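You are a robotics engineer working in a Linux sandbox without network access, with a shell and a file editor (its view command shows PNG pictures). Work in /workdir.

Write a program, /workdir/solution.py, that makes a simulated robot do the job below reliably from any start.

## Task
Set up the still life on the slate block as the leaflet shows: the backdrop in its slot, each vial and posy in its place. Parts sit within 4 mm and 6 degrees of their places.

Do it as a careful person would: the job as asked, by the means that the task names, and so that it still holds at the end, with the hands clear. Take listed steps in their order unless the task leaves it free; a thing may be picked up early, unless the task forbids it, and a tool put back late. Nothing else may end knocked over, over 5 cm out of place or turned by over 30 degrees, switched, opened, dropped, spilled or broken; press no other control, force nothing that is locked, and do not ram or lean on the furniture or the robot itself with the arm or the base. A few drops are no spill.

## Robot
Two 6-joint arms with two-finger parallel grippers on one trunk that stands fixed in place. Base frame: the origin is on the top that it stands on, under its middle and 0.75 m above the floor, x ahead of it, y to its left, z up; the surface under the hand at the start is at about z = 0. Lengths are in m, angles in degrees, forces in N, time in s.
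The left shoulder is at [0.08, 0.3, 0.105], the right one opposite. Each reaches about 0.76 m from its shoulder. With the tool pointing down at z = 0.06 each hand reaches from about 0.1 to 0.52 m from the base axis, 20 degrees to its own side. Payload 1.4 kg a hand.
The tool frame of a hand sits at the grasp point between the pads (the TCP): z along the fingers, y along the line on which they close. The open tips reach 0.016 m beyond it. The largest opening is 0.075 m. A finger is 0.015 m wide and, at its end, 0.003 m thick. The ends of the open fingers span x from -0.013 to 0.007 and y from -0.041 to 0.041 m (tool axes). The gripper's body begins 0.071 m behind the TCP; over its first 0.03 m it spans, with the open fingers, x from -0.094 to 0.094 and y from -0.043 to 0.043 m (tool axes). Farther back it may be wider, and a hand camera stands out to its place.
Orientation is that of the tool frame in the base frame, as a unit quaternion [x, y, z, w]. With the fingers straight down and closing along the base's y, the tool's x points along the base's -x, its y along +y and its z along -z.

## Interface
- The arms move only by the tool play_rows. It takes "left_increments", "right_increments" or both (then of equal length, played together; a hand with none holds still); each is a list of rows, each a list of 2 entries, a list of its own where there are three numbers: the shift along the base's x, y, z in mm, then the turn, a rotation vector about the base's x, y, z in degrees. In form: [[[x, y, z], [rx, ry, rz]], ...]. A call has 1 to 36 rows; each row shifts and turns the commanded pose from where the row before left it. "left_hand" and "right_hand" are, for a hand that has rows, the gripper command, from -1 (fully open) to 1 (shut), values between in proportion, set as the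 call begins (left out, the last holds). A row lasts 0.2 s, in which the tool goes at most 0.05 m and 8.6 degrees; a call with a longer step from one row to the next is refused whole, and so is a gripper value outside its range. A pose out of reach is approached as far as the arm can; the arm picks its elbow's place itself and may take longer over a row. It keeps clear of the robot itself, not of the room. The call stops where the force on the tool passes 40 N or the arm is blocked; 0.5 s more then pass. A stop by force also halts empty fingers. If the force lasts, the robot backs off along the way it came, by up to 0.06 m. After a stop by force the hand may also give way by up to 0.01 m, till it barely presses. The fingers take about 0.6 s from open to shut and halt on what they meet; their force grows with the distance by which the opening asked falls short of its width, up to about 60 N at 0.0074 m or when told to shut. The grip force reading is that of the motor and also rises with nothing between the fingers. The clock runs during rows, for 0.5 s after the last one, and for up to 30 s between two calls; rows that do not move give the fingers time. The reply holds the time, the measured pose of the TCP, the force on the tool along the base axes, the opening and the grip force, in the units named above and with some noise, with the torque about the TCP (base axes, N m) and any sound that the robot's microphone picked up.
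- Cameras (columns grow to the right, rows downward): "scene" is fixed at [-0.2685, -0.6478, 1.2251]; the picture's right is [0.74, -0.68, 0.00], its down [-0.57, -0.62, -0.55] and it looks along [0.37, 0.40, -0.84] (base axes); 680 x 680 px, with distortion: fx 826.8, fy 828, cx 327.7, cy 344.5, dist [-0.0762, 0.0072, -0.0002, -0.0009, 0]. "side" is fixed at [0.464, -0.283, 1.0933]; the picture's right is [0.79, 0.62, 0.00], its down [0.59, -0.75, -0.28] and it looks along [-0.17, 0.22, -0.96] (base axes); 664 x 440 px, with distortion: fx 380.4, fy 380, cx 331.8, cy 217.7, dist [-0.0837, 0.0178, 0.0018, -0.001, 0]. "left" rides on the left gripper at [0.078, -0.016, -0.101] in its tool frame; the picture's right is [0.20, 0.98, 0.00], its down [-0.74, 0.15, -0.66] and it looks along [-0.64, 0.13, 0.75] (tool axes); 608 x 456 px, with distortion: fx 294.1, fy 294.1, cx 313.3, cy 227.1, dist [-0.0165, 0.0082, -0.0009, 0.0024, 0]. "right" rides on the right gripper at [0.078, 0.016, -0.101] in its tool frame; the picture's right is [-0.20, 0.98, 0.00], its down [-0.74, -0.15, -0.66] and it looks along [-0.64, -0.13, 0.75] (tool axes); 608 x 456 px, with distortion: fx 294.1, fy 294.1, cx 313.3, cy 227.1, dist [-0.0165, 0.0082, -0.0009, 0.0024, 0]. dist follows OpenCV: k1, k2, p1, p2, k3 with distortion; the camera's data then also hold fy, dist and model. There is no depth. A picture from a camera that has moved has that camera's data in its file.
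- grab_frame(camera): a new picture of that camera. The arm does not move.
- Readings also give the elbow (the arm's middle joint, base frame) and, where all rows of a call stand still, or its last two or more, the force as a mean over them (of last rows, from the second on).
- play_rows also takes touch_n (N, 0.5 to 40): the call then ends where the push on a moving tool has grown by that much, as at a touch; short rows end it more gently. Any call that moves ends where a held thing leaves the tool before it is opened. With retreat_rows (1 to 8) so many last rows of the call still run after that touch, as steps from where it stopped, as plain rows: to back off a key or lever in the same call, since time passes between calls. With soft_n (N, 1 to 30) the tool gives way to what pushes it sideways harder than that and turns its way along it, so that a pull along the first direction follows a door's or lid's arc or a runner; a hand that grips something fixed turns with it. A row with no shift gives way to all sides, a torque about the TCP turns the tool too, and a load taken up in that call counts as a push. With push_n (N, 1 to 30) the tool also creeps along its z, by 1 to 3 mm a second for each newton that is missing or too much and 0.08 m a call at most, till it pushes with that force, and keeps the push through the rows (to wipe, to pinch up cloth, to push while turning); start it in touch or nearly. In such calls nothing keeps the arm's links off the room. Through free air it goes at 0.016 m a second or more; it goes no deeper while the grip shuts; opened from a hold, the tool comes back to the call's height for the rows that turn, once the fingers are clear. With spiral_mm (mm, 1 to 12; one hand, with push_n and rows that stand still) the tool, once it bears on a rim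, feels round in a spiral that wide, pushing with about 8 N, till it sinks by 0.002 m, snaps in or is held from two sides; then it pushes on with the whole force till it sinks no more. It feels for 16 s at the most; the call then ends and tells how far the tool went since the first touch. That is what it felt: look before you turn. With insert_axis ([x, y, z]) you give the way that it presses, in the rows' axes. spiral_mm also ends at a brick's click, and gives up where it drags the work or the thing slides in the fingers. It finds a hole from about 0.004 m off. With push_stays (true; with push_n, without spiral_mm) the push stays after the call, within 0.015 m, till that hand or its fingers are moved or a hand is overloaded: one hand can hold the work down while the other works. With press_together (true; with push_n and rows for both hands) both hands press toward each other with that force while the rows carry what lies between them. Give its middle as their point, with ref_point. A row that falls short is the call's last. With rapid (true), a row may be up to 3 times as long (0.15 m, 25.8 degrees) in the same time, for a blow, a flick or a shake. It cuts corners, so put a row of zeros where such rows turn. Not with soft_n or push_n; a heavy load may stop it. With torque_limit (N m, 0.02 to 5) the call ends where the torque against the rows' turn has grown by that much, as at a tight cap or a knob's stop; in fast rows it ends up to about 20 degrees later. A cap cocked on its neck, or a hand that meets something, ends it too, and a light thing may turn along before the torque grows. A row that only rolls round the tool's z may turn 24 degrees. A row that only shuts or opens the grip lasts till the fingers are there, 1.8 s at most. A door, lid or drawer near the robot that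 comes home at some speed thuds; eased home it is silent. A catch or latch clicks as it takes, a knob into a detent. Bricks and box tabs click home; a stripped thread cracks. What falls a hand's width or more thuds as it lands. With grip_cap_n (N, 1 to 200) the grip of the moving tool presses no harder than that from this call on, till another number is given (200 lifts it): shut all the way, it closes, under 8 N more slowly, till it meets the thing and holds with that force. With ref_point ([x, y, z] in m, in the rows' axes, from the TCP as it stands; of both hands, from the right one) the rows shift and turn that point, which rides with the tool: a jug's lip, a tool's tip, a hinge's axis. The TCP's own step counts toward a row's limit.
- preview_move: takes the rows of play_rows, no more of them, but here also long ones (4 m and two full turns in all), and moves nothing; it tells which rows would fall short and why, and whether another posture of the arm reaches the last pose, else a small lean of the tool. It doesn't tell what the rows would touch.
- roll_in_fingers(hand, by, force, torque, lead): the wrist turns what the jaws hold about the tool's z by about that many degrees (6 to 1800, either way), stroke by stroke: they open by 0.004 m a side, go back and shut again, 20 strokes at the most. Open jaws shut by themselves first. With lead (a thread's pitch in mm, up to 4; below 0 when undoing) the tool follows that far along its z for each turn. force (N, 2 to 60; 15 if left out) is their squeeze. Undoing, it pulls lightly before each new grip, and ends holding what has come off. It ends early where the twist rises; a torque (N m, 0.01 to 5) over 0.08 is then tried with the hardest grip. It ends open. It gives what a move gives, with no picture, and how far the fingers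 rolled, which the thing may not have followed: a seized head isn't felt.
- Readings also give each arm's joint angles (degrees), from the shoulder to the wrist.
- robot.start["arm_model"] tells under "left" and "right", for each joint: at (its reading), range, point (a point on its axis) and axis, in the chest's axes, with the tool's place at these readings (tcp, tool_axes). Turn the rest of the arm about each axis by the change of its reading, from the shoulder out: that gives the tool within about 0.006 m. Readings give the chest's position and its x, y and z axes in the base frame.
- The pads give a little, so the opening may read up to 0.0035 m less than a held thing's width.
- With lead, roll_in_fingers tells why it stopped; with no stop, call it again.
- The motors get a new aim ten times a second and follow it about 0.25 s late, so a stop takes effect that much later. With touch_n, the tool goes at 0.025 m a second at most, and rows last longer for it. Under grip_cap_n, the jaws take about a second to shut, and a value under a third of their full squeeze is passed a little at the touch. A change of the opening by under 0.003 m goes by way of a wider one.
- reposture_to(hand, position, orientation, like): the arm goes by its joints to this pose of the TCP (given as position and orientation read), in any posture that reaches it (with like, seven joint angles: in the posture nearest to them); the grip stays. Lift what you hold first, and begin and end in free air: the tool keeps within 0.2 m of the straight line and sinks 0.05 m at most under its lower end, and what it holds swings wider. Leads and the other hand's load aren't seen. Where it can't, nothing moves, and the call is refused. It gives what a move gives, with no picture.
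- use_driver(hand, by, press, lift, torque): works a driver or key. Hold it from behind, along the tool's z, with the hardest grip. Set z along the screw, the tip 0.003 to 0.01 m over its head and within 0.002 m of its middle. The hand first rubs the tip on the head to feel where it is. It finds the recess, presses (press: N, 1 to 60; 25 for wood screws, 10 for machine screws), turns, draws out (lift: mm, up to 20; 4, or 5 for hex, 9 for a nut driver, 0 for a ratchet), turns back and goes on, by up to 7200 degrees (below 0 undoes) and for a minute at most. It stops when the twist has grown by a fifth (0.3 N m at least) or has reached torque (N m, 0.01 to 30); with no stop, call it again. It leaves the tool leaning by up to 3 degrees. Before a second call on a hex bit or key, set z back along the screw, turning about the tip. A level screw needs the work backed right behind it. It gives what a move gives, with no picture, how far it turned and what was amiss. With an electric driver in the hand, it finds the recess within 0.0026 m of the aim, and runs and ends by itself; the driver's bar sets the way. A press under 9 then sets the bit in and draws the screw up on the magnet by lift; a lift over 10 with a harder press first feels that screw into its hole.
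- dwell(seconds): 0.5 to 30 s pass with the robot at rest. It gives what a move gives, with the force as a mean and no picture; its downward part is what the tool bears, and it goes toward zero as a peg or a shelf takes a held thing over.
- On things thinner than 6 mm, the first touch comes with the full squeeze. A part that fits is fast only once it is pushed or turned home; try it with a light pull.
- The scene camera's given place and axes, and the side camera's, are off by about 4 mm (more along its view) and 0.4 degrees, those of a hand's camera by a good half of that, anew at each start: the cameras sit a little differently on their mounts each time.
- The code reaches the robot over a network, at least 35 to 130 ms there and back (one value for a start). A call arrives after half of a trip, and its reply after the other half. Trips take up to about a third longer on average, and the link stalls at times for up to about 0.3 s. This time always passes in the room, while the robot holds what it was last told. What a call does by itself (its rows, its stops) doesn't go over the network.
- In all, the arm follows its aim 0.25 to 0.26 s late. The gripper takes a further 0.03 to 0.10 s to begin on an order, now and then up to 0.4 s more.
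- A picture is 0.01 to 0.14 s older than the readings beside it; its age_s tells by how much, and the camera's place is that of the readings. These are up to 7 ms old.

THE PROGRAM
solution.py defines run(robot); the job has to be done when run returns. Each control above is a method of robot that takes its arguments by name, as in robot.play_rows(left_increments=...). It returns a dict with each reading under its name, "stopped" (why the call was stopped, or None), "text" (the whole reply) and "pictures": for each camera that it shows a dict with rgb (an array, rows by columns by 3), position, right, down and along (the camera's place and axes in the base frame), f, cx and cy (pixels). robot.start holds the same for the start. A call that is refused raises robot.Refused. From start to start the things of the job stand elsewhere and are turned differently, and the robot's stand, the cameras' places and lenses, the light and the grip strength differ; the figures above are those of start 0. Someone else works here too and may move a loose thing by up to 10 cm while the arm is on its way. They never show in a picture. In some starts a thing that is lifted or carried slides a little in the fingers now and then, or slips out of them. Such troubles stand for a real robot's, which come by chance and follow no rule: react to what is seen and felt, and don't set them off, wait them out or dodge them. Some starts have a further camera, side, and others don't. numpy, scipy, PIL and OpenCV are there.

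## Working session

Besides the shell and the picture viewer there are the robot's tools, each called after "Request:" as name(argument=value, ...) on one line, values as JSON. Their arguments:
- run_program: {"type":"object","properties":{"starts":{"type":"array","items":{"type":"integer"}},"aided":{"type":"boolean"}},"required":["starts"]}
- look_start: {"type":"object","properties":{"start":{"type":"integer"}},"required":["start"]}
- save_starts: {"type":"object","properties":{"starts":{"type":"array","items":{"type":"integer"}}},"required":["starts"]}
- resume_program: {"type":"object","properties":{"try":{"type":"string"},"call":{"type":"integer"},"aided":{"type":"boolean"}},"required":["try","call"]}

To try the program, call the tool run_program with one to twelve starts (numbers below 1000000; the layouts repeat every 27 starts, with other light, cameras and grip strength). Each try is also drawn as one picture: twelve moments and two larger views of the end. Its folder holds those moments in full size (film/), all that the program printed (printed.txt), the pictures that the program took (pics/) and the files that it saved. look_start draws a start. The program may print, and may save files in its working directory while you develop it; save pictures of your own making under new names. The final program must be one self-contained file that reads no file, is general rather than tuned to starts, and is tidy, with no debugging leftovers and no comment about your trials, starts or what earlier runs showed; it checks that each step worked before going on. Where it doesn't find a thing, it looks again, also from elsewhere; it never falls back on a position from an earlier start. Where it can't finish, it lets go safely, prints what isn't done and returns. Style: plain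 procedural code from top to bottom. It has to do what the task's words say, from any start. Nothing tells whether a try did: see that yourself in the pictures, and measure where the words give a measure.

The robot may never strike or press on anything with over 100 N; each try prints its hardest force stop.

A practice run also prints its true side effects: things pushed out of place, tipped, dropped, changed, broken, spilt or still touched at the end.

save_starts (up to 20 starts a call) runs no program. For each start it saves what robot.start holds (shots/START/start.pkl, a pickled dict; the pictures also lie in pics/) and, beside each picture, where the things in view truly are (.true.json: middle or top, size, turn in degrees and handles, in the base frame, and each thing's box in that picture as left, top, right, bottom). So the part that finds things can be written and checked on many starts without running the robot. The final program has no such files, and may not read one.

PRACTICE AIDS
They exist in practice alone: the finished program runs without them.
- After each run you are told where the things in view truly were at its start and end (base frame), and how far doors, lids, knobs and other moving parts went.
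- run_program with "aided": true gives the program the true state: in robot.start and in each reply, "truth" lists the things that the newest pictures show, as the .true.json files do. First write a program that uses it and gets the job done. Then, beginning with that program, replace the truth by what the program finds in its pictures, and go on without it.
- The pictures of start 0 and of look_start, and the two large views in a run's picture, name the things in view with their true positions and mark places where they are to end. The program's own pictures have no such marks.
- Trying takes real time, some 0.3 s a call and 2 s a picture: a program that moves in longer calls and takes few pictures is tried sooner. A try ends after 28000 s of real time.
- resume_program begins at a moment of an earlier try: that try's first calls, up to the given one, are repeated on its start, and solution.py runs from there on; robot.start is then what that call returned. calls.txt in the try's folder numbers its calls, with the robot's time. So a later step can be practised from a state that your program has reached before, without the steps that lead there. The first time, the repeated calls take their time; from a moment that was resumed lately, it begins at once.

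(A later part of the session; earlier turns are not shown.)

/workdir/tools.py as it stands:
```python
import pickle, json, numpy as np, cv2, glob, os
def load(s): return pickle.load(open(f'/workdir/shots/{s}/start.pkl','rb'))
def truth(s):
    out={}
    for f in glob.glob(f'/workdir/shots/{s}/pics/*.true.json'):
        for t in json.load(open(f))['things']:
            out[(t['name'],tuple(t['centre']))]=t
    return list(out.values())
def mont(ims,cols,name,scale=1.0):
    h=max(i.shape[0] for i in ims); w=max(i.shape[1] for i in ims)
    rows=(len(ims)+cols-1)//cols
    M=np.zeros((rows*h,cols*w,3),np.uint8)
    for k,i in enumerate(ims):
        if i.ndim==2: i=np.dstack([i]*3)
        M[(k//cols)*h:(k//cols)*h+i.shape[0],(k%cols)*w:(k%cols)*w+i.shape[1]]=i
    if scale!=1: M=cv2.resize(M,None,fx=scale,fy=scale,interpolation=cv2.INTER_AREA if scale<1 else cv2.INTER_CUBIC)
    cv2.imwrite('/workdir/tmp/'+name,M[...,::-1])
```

View /workdir/tmp/scene0.png

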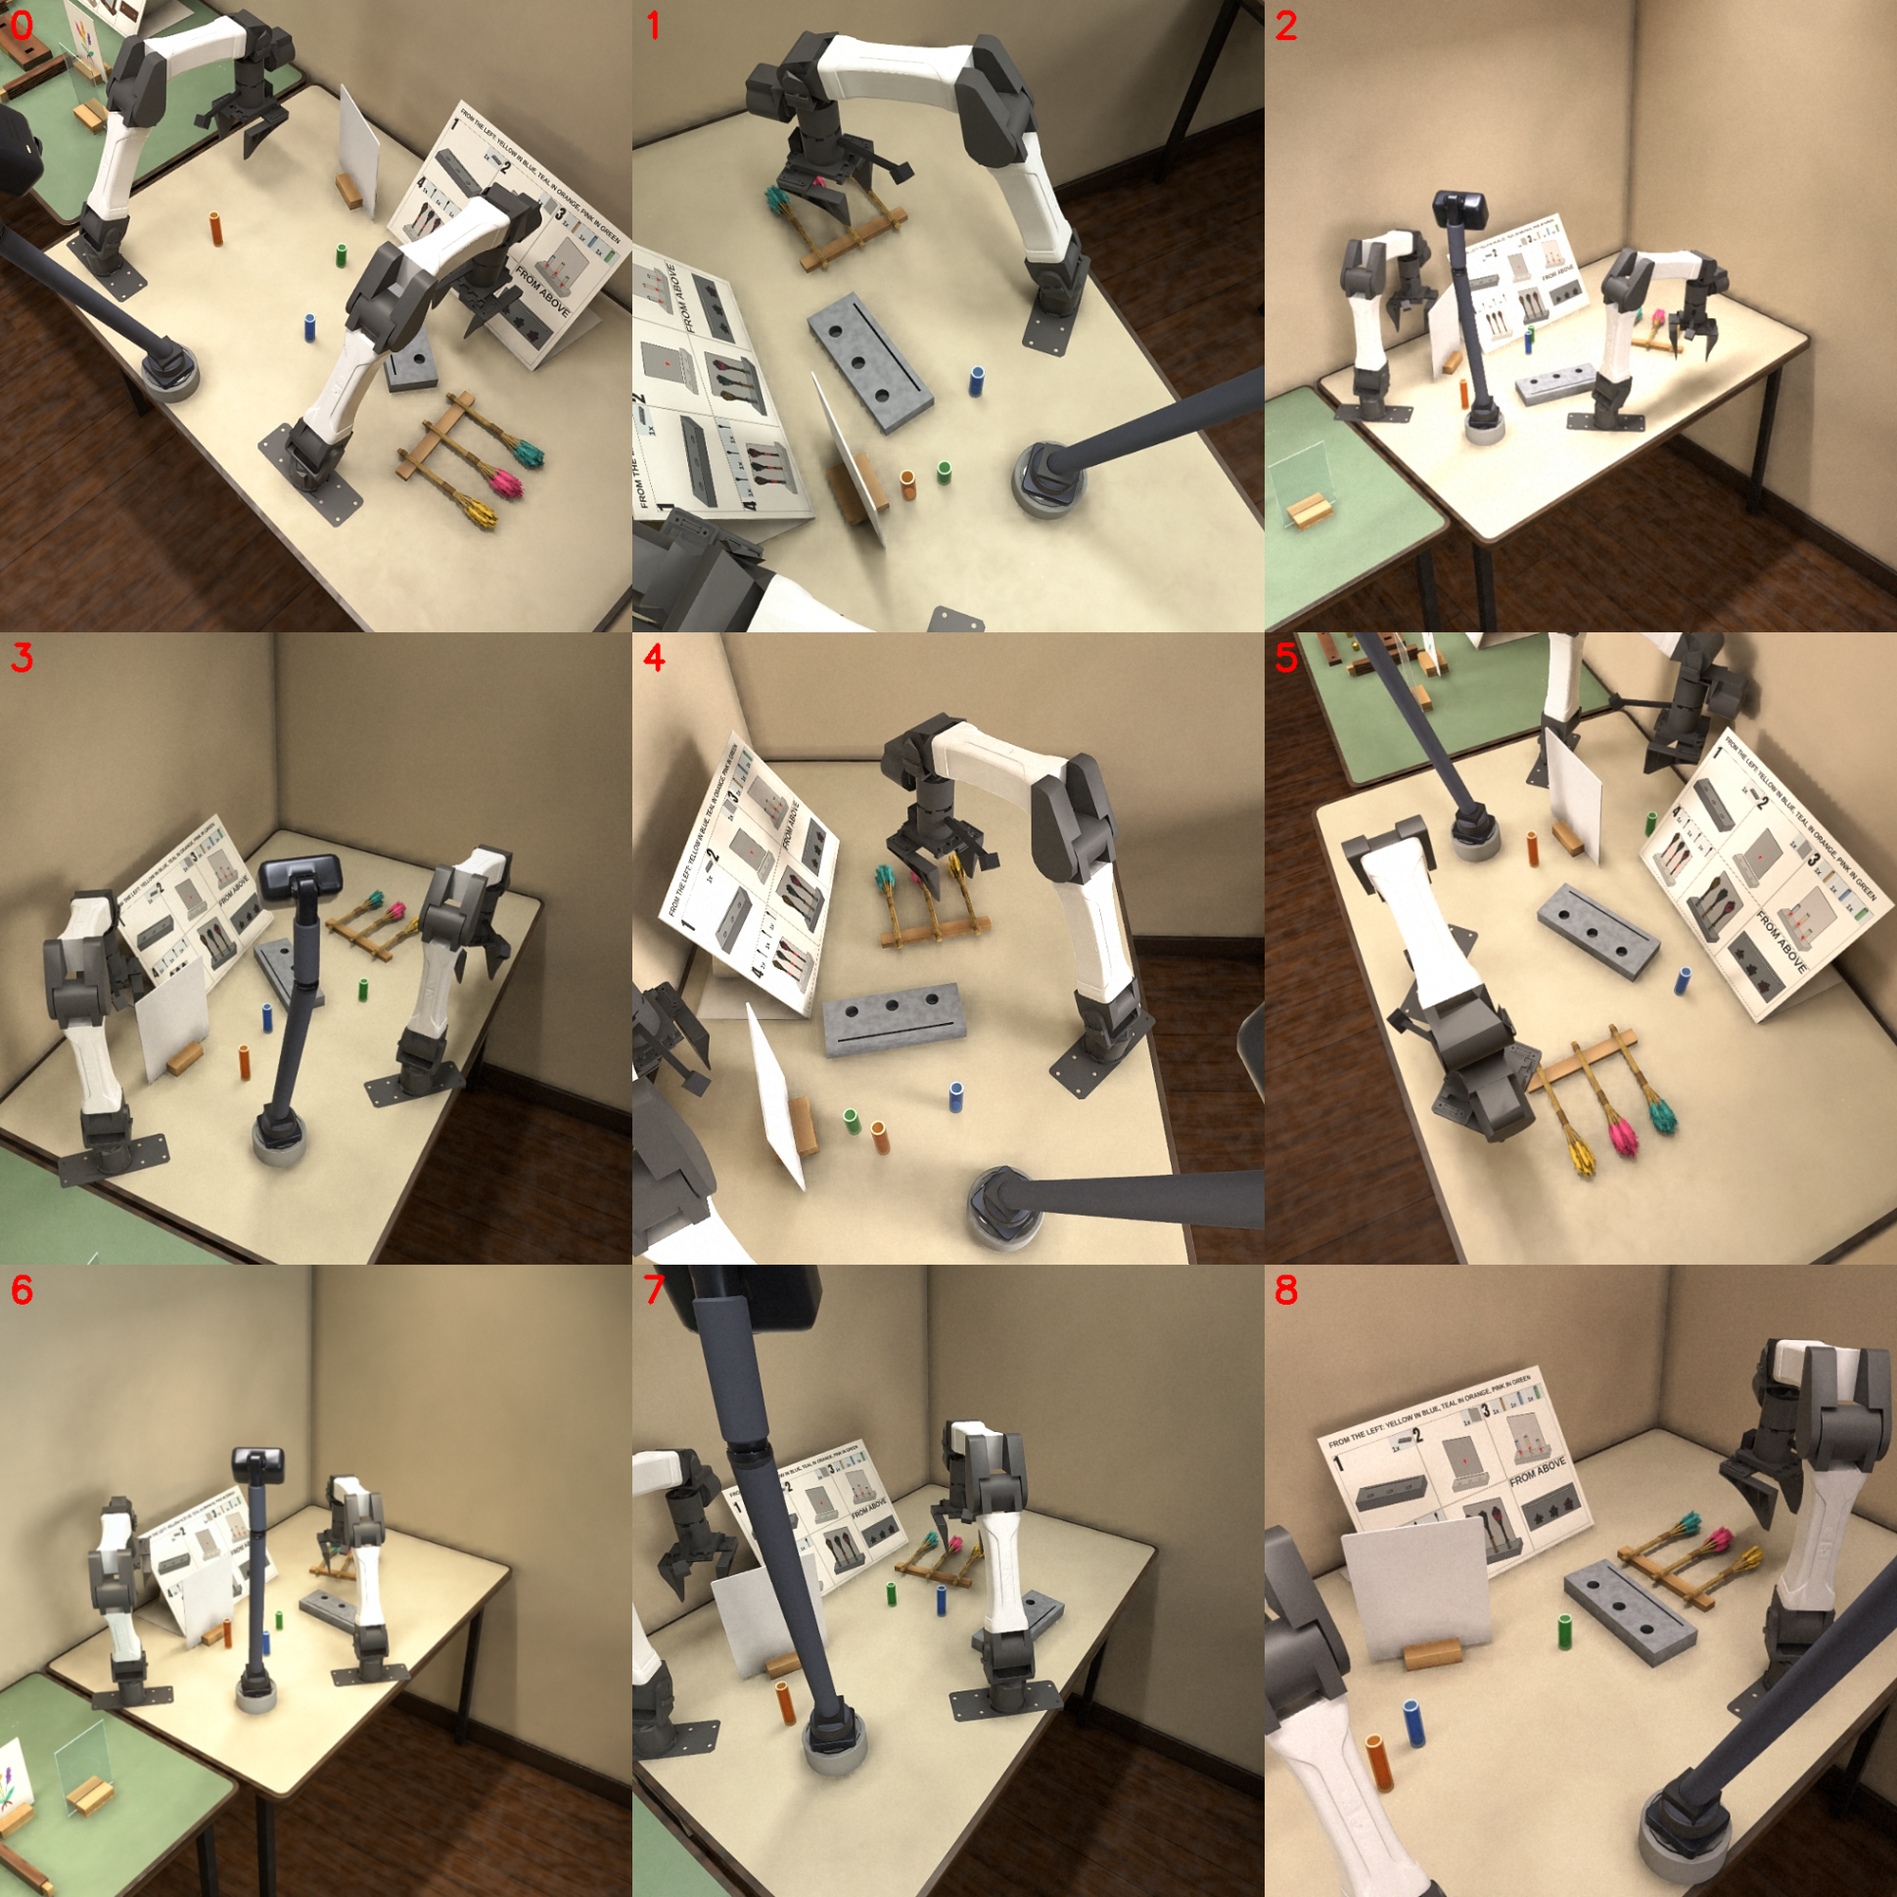

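View /workdir/tmp/scene1.png

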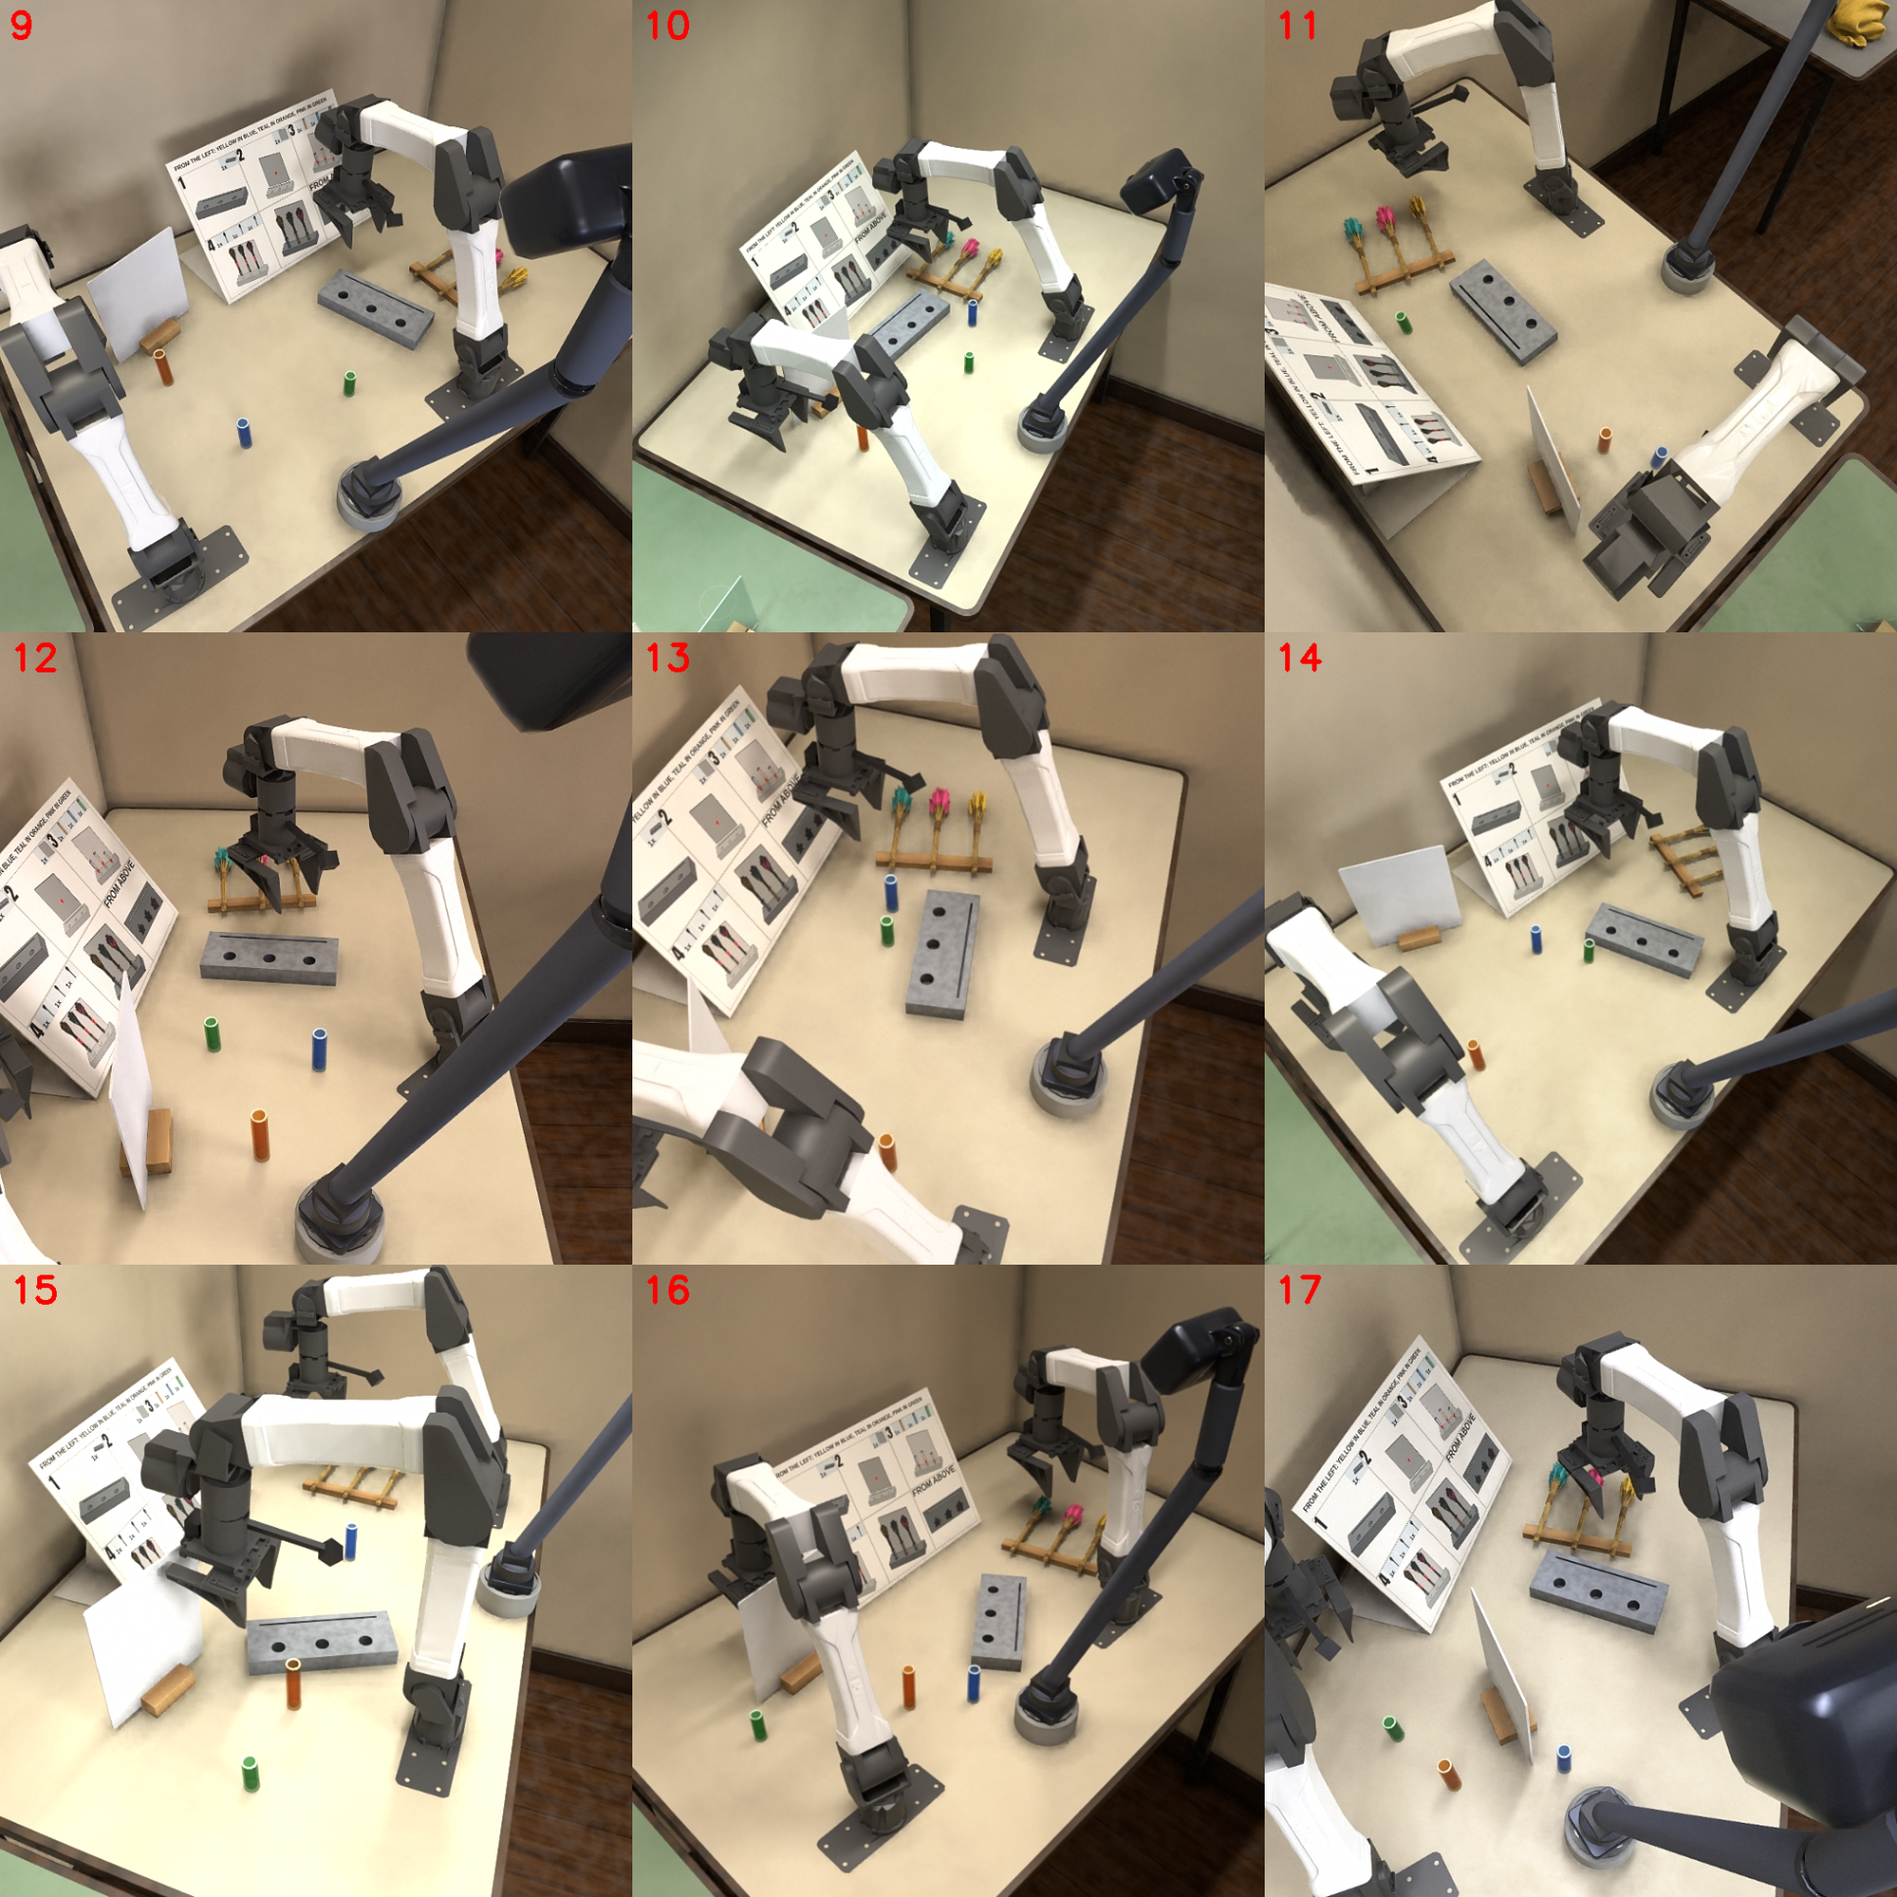

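View /workdir/tmp/scene2.png

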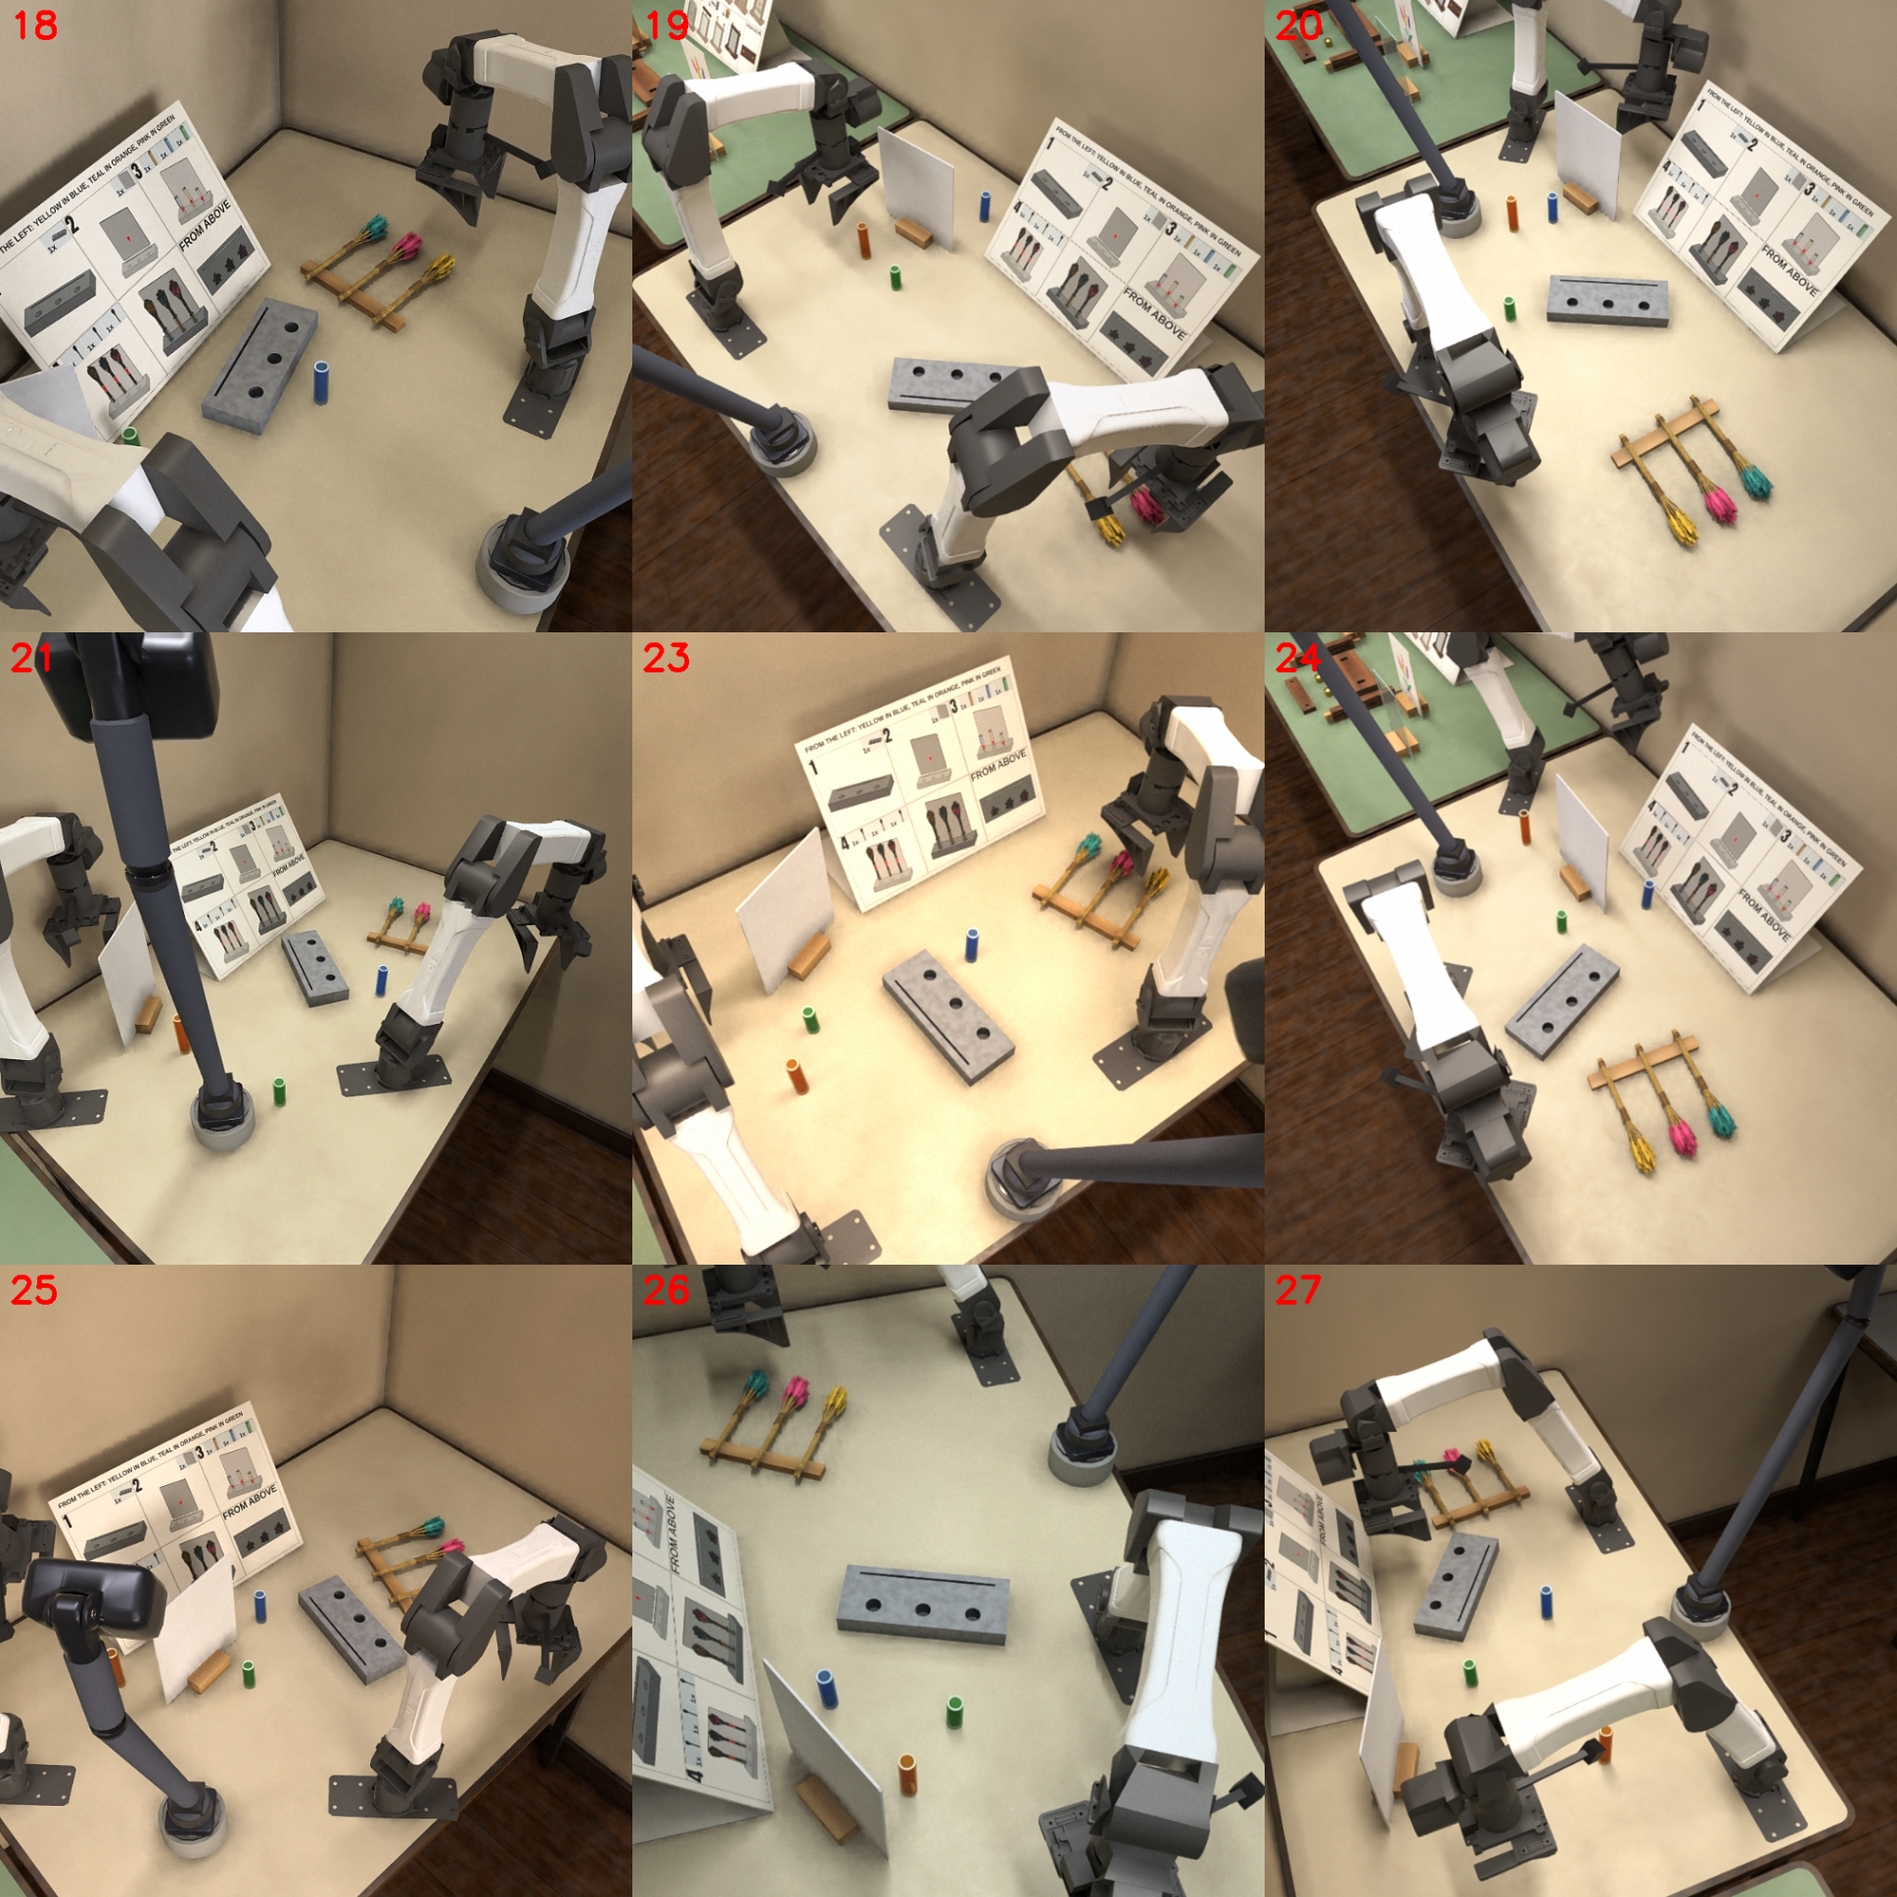

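```bash
cd /workdir; cat > tmp/lay.py <<'EOF'
import sys; sys.path.insert(0,'/workdir')
from tools import *
S=[s for s in range(28) if s!=22]
ims=[]
for s in S[:26]:
    im=np.full((330,480,3),255,np.uint8)
    def px(x,y): return (int((0.5-y)*380),int((0.78-x)*380))
    for y in (0.3,-0.3): cv2.circle(im,px(0.06,y),14,(0,0,0),-1)
    cv2.circle(im,px(0,0),18,(90,90,90),-1)
    d=load(s)
    for h in('left','right'): cv2.drawMarker(im,px(*d[h+'_position'][:2]),(0,0,0))
    for t in truth(s):
        n=t['name'];c=t['centre'];a=np.radians(t['yaw']);sz=t['size']
        if 'posy' in n: sz=[0.21,0.02]
        u=np.array([np.cos(a),np.sin(a)]);v=np.array([-u[1],u[0]])
        P=[np.array(c[:2])+i*u*sz[0]/2+j*v*sz[1]/2 for i,j in((1,1),(1,-1),(-1,-1),(-1,1))]
        col={'sho':(0,160,0),'med':(0,0,255),'tal':(255,120,0),'pin':(255,0,150),'tea':(0,160,160),'yel':(200,180,0),'bac':(255,0,0)}.get(n[:3],(80,80,80))
        cv2.polylines(im,[np.array([px(*p) for p in P])],True,col,2)
        if n=='slate block':
            cv2.line(im,px(*(c[:2]+0.028*v-0.09*u)),px(*(c[:2]+0.028*v+0.09*u)),(255,0,0),2)
    cv2.putText(im,str(s),(10,30),0,1,(0,0,0),2); cv2.rectangle(im,(0,0),(479,329),(0,0,0),1)
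    ims.append(im)
mont(ims,4,'lay.png',0.85)
im=load(8)['pictures']['scene']['rgb'][100:350,50:380]
im2=load(23)['pictures']['scene']['rgb'][20:310,160:460]
mont([im,im2],2,'leaf.png',3)
print([(s,'side' in load(s)['pictures']) for s in range(40) if s!=22 and 'side' not in load(s)['pictures']])
EOF
python3 tmp/lay.py
```

```text
[]
```

View /workdir/tmp/lay.png

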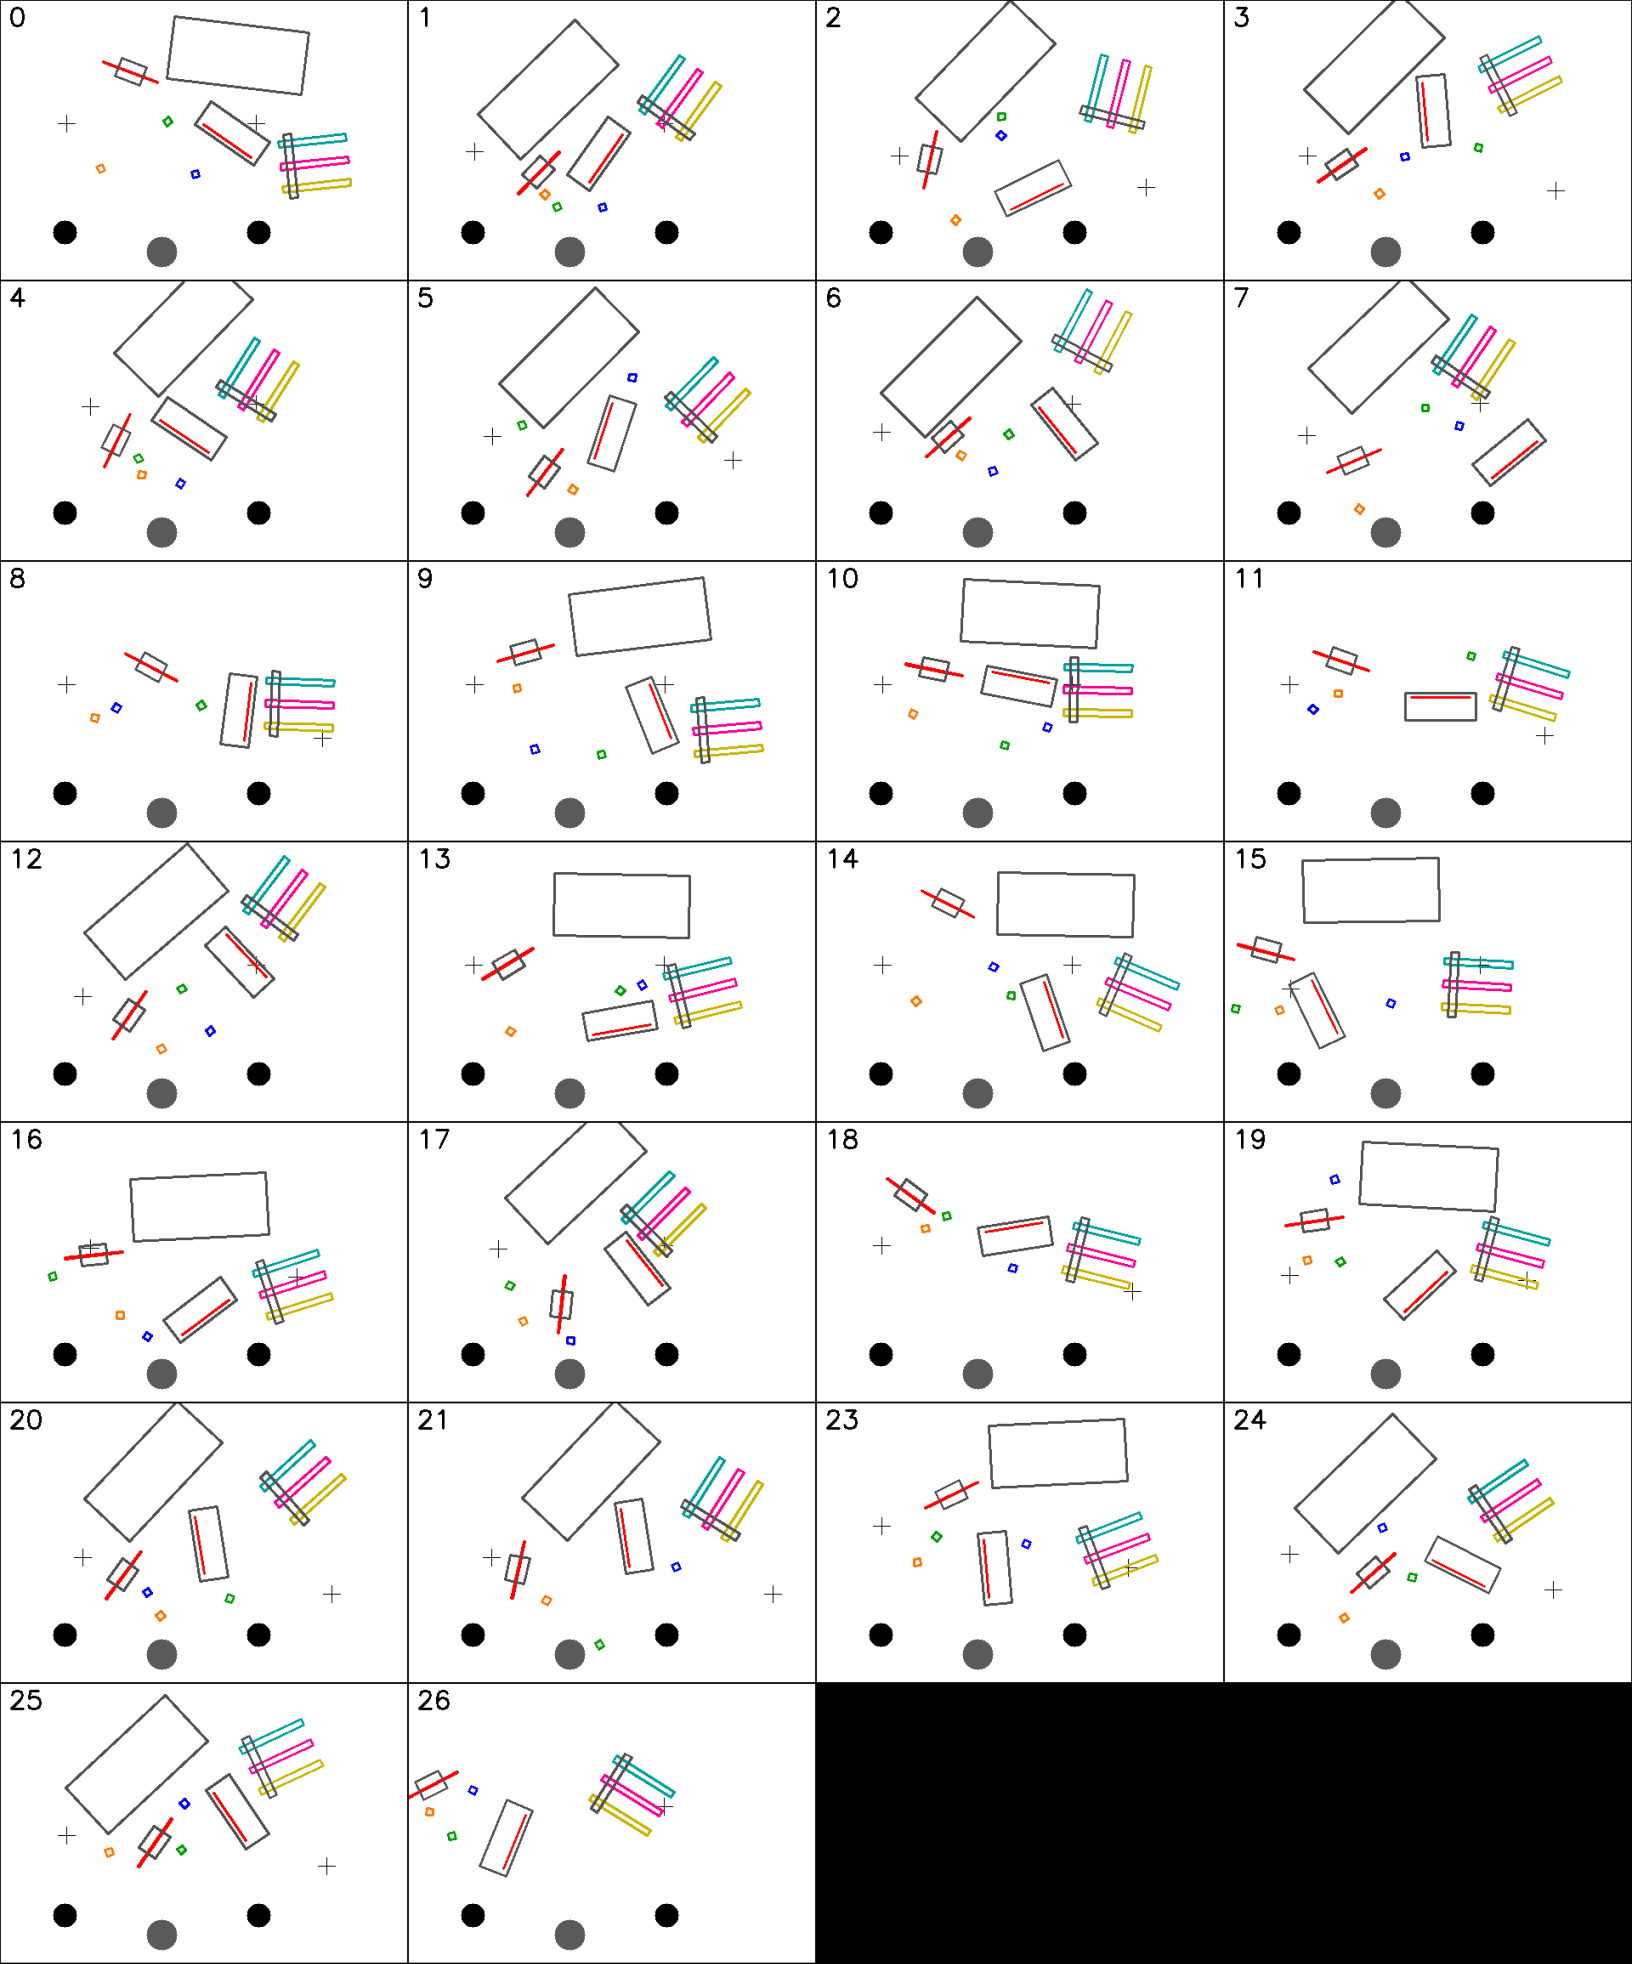

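View /workdir/tmp/leaf.png

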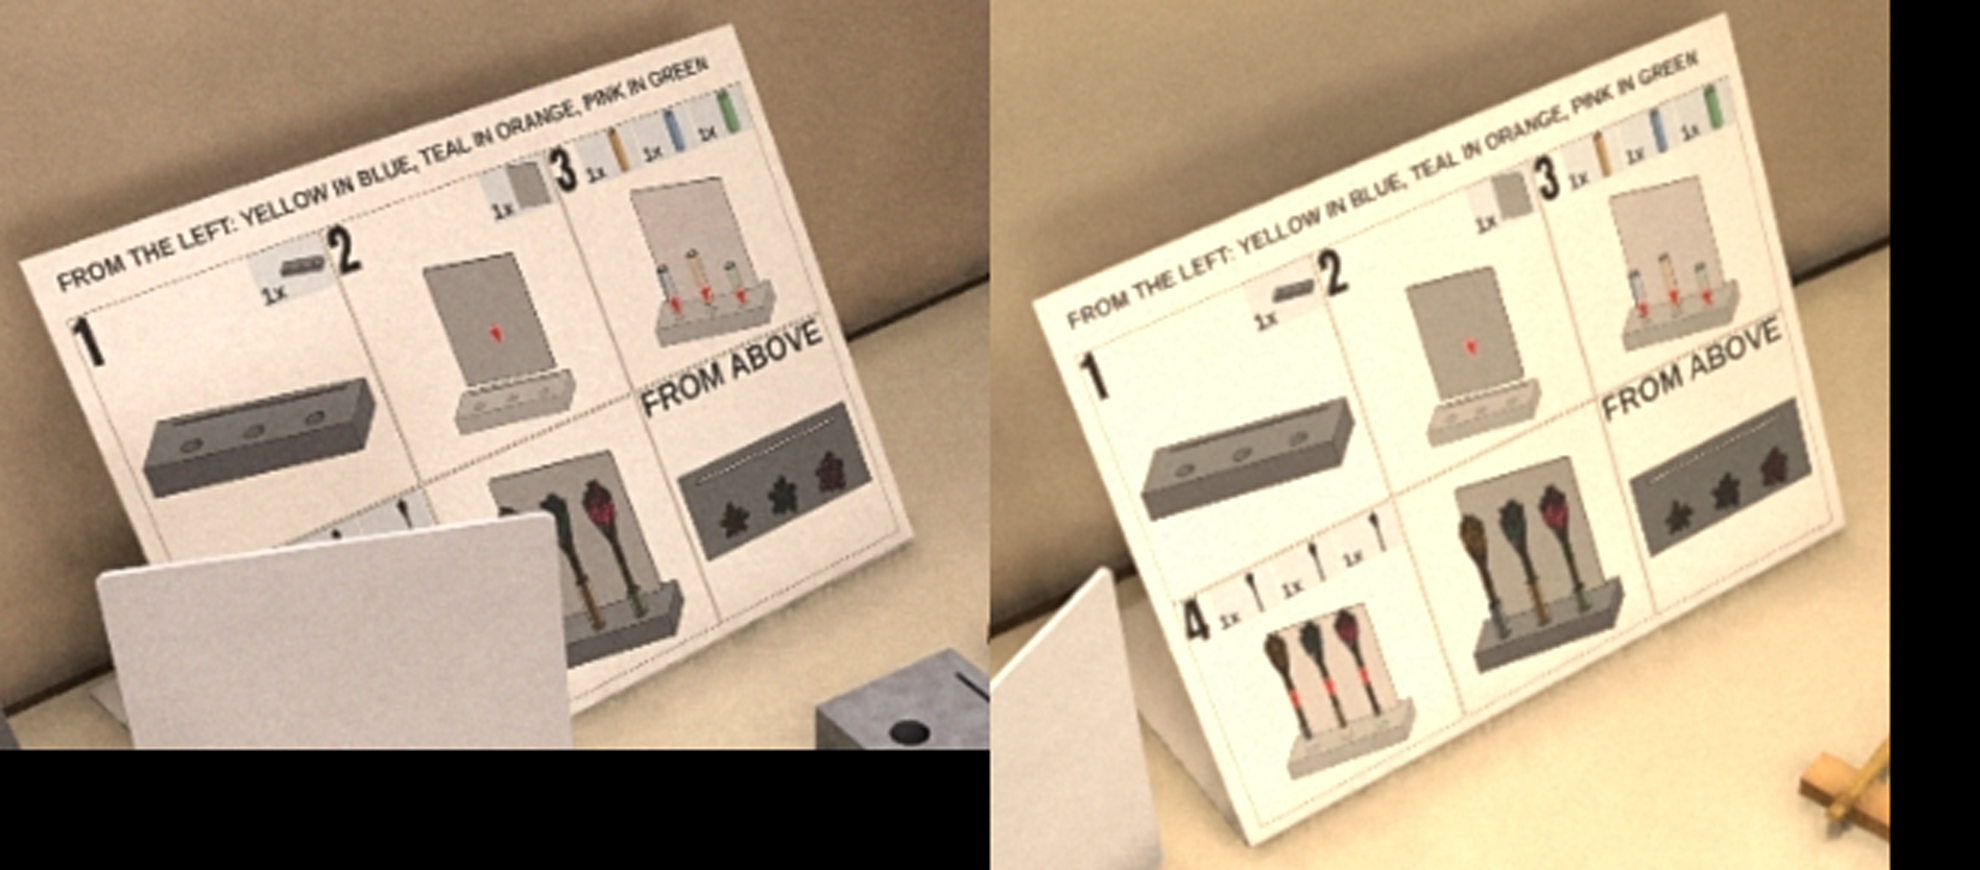

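```bash
cd /workdir; mkdir -p src; cat > tmp/kin0.py <<'EOF'
import sys; sys.path.insert(0,'/workdir')
from tools import *
from scipy.spatial.transform import Rotation as Ro
np.set_printoptions(precision=4,suppress=True,linewidth=150)
for s in (0,2,5,26):
  d=load(s)
  for h in ('left','right'):
    m=d['arm_model'][h]
    tgt=[0,0,0,90,0,90,0]
    P=np.array(m['point']);A=np.array(m['axis']);t=np.array(m['tcp']);T=np.array(m['tool_axes'])
    for j in range(7):
        if j==2: continue
        R=Ro.from_rotvec(A[j]/np.linalg.norm(A[j])*np.radians(tgt[j]-m['at'][j])).as_matrix()
        p=P[j].copy()
        P[j+1:]=(P[j+1:]-p)@R.T+p; A[j+1:]=A[j+1:]@R.T; t=R@(t-p)+p; T=T@R.T
    print(s,h,d['chest position'],P[[0,1,3,4,5,6]].tolist().__repr__()[:0],P[[1,3,4,5,6]].ravel(),t)
    if s==0: print(A.ravel(),T.ravel())
EOF
python3 tmp/kin0.py
cat > solution.py <<'EOF'
import numpy as np, time, os, pickle
def show(r,tag):
    print(tag,r['clock'],r['stopped'],r['right_position'],r['right_orientation'],r['right_joint angles'],r['right_contact_force'],r['right_width'],list(r.get('pictures',{})),'%.1f'%(time.time()-T0))
def run(robot):
    global T0
    T0=time.time()
    print(os.getcwd(),[a for a in dir(robot) if not a.startswith('_')])
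    Z=[[0,0,0],[0,0,0]]
    show(robot.start,'start')
    r=robot.play_rows(right_increments=[Z]*2); show(r,'zero'); print(r['text']); print(r.keys())
    for i in range(3):
        r=robot.play_rows(right_increments=[Z]*2); show(r,'zero')
    for i in range(6):
        r=robot.play_rows(right_increments=[[[0,0,2],[0,0,0]]]); show(r,'up2')
    for i in range(6):
        r=robot.play_rows(right_increments=[[[0,0,-2],[0,0,0]]]); show(r,'dn2')
    for i in range(6):
        r=robot.play_rows(right_increments=[[[0,2,0],[0,0,0]]]); show(r,'y2')
    for i in range(6):
        r=robot.play_rows(right_increments=[[[0,-2,0],[0,0,0]]]); show(r,'-y2')
    r=robot.play_rows(right_increments=[[[-20,0,0],[0,0,0]]]*3); show(r,'x-60')
    r=robot.dwell(seconds=2); show(r,'dwell')
    r=robot.play_rows(right_increments=[[[20,0,0],[0,0,0]]]*3); show(r,'x+60')
    r=robot.dwell(seconds=2); show(r,'dwell')
    r=robot.preview_move(right_increments=[[[0,0,200],[0,0,0]]]); print(r)
    r=robot.grab_frame(camera='right'); print(r.keys(),r['text'],{k:v for k,v in r['pictures']['right'].items() if k!='rgb'}, r.get('truth'))
    r=robot.play_rows(right_increments=[Z]*5,right_hand=0); show(r,'half')
    r=robot.grab_frame(camera='right')
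    r=robot.play_rows(right_increments=[Z]*5,right_hand=1); show(r,'shut')
    r=robot.grab_frame(camera='right')
EOF
```

```text
0 left [-0.0001, 0.0002, 0.1049]  [0.08   0.3    0.     0.08   0.3    0.264  0.325  0.3    0.324  0.399  0.3    0.3635 0.4343 0.3    0.324 ] [0.5654 0.2999 0.28  ]
[ 0.      0.     -1.      0.0001  1.      0.      0.      0.      0.      0.0001  1.     -0.      0.0001  1.     -0.      0.0002 -0.      1.
 -1.      0.0001  0.0002] [-0.0001 -0.     -1.      0.0001  1.     -0.      1.     -0.0001 -0.0002]
0 right [-0.0001, 0.0002, 0.1049]  [ 0.08   -0.3    -0.      0.0799 -0.3     0.2641  0.325  -0.2999  0.324   0.399  -0.2999  0.3634  0.4343 -0.3     0.324 ] [ 0.5654 -0.3     0.28  ]
[ 0.      0.      1.     -0.      1.      0.      0.      0.      0.     -0.      1.      0.     -0.      1.     -0.     -0.0002 -0.     -1.
  1.      0.0001 -0.0002] [-0.0001 -0.     -1.     -0.      1.      0.      1.      0.0001 -0.0002]
2 left [-0.0, 0.0001, 0.105]  [0.08   0.3    0.     0.08   0.3    0.264  0.325  0.3    0.324  0.399  0.3    0.3635 0.4343 0.3    0.324 ] [0.5653 0.3    0.2799]
2 right [-0.0, 0.0001, 0.105]  [ 0.08   -0.3     0.      0.08   -0.3     0.264   0.325  -0.3     0.3241  0.399  -0.3     0.3636  0.4343 -0.3     0.3241] [ 0.5653 -0.3     0.28  ]
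5 left [0.0001, -0.0002, 0.1049]  [0.08   0.2999 0.     0.08   0.3    0.2641 0.325  0.3    0.324  0.399  0.3    0.3635 0.4343 0.3    0.324 ] [0.5653 0.3    0.28  ]
5 right [0.0001, -0.0002, 0.1049]  [ 0.08   -0.2999  0.      0.08   -0.3     0.2641  0.325  -0.3     0.324   0.3989 -0.3     0.3635  0.4343 -0.3     0.324 ] [ 0.5653 -0.3     0.2801]
26 left [-0.0001, 0.0002, 0.1052]  [0.08   0.3    0.     0.08   0.3    0.264  0.325  0.2999 0.324  0.399  0.3    0.3635 0.4343 0.3    0.324 ] [0.5652 0.3    0.28  ]
26 right [-0.0001, 0.0002, 0.1052]  [ 0.08   -0.3    -0.      0.0799 -0.3     0.264   0.325  -0.2999  0.324   0.399  -0.3     0.3635  0.4343 -0.3     0.324 ] [ 0.5653 -0.3     0.28  ]
```

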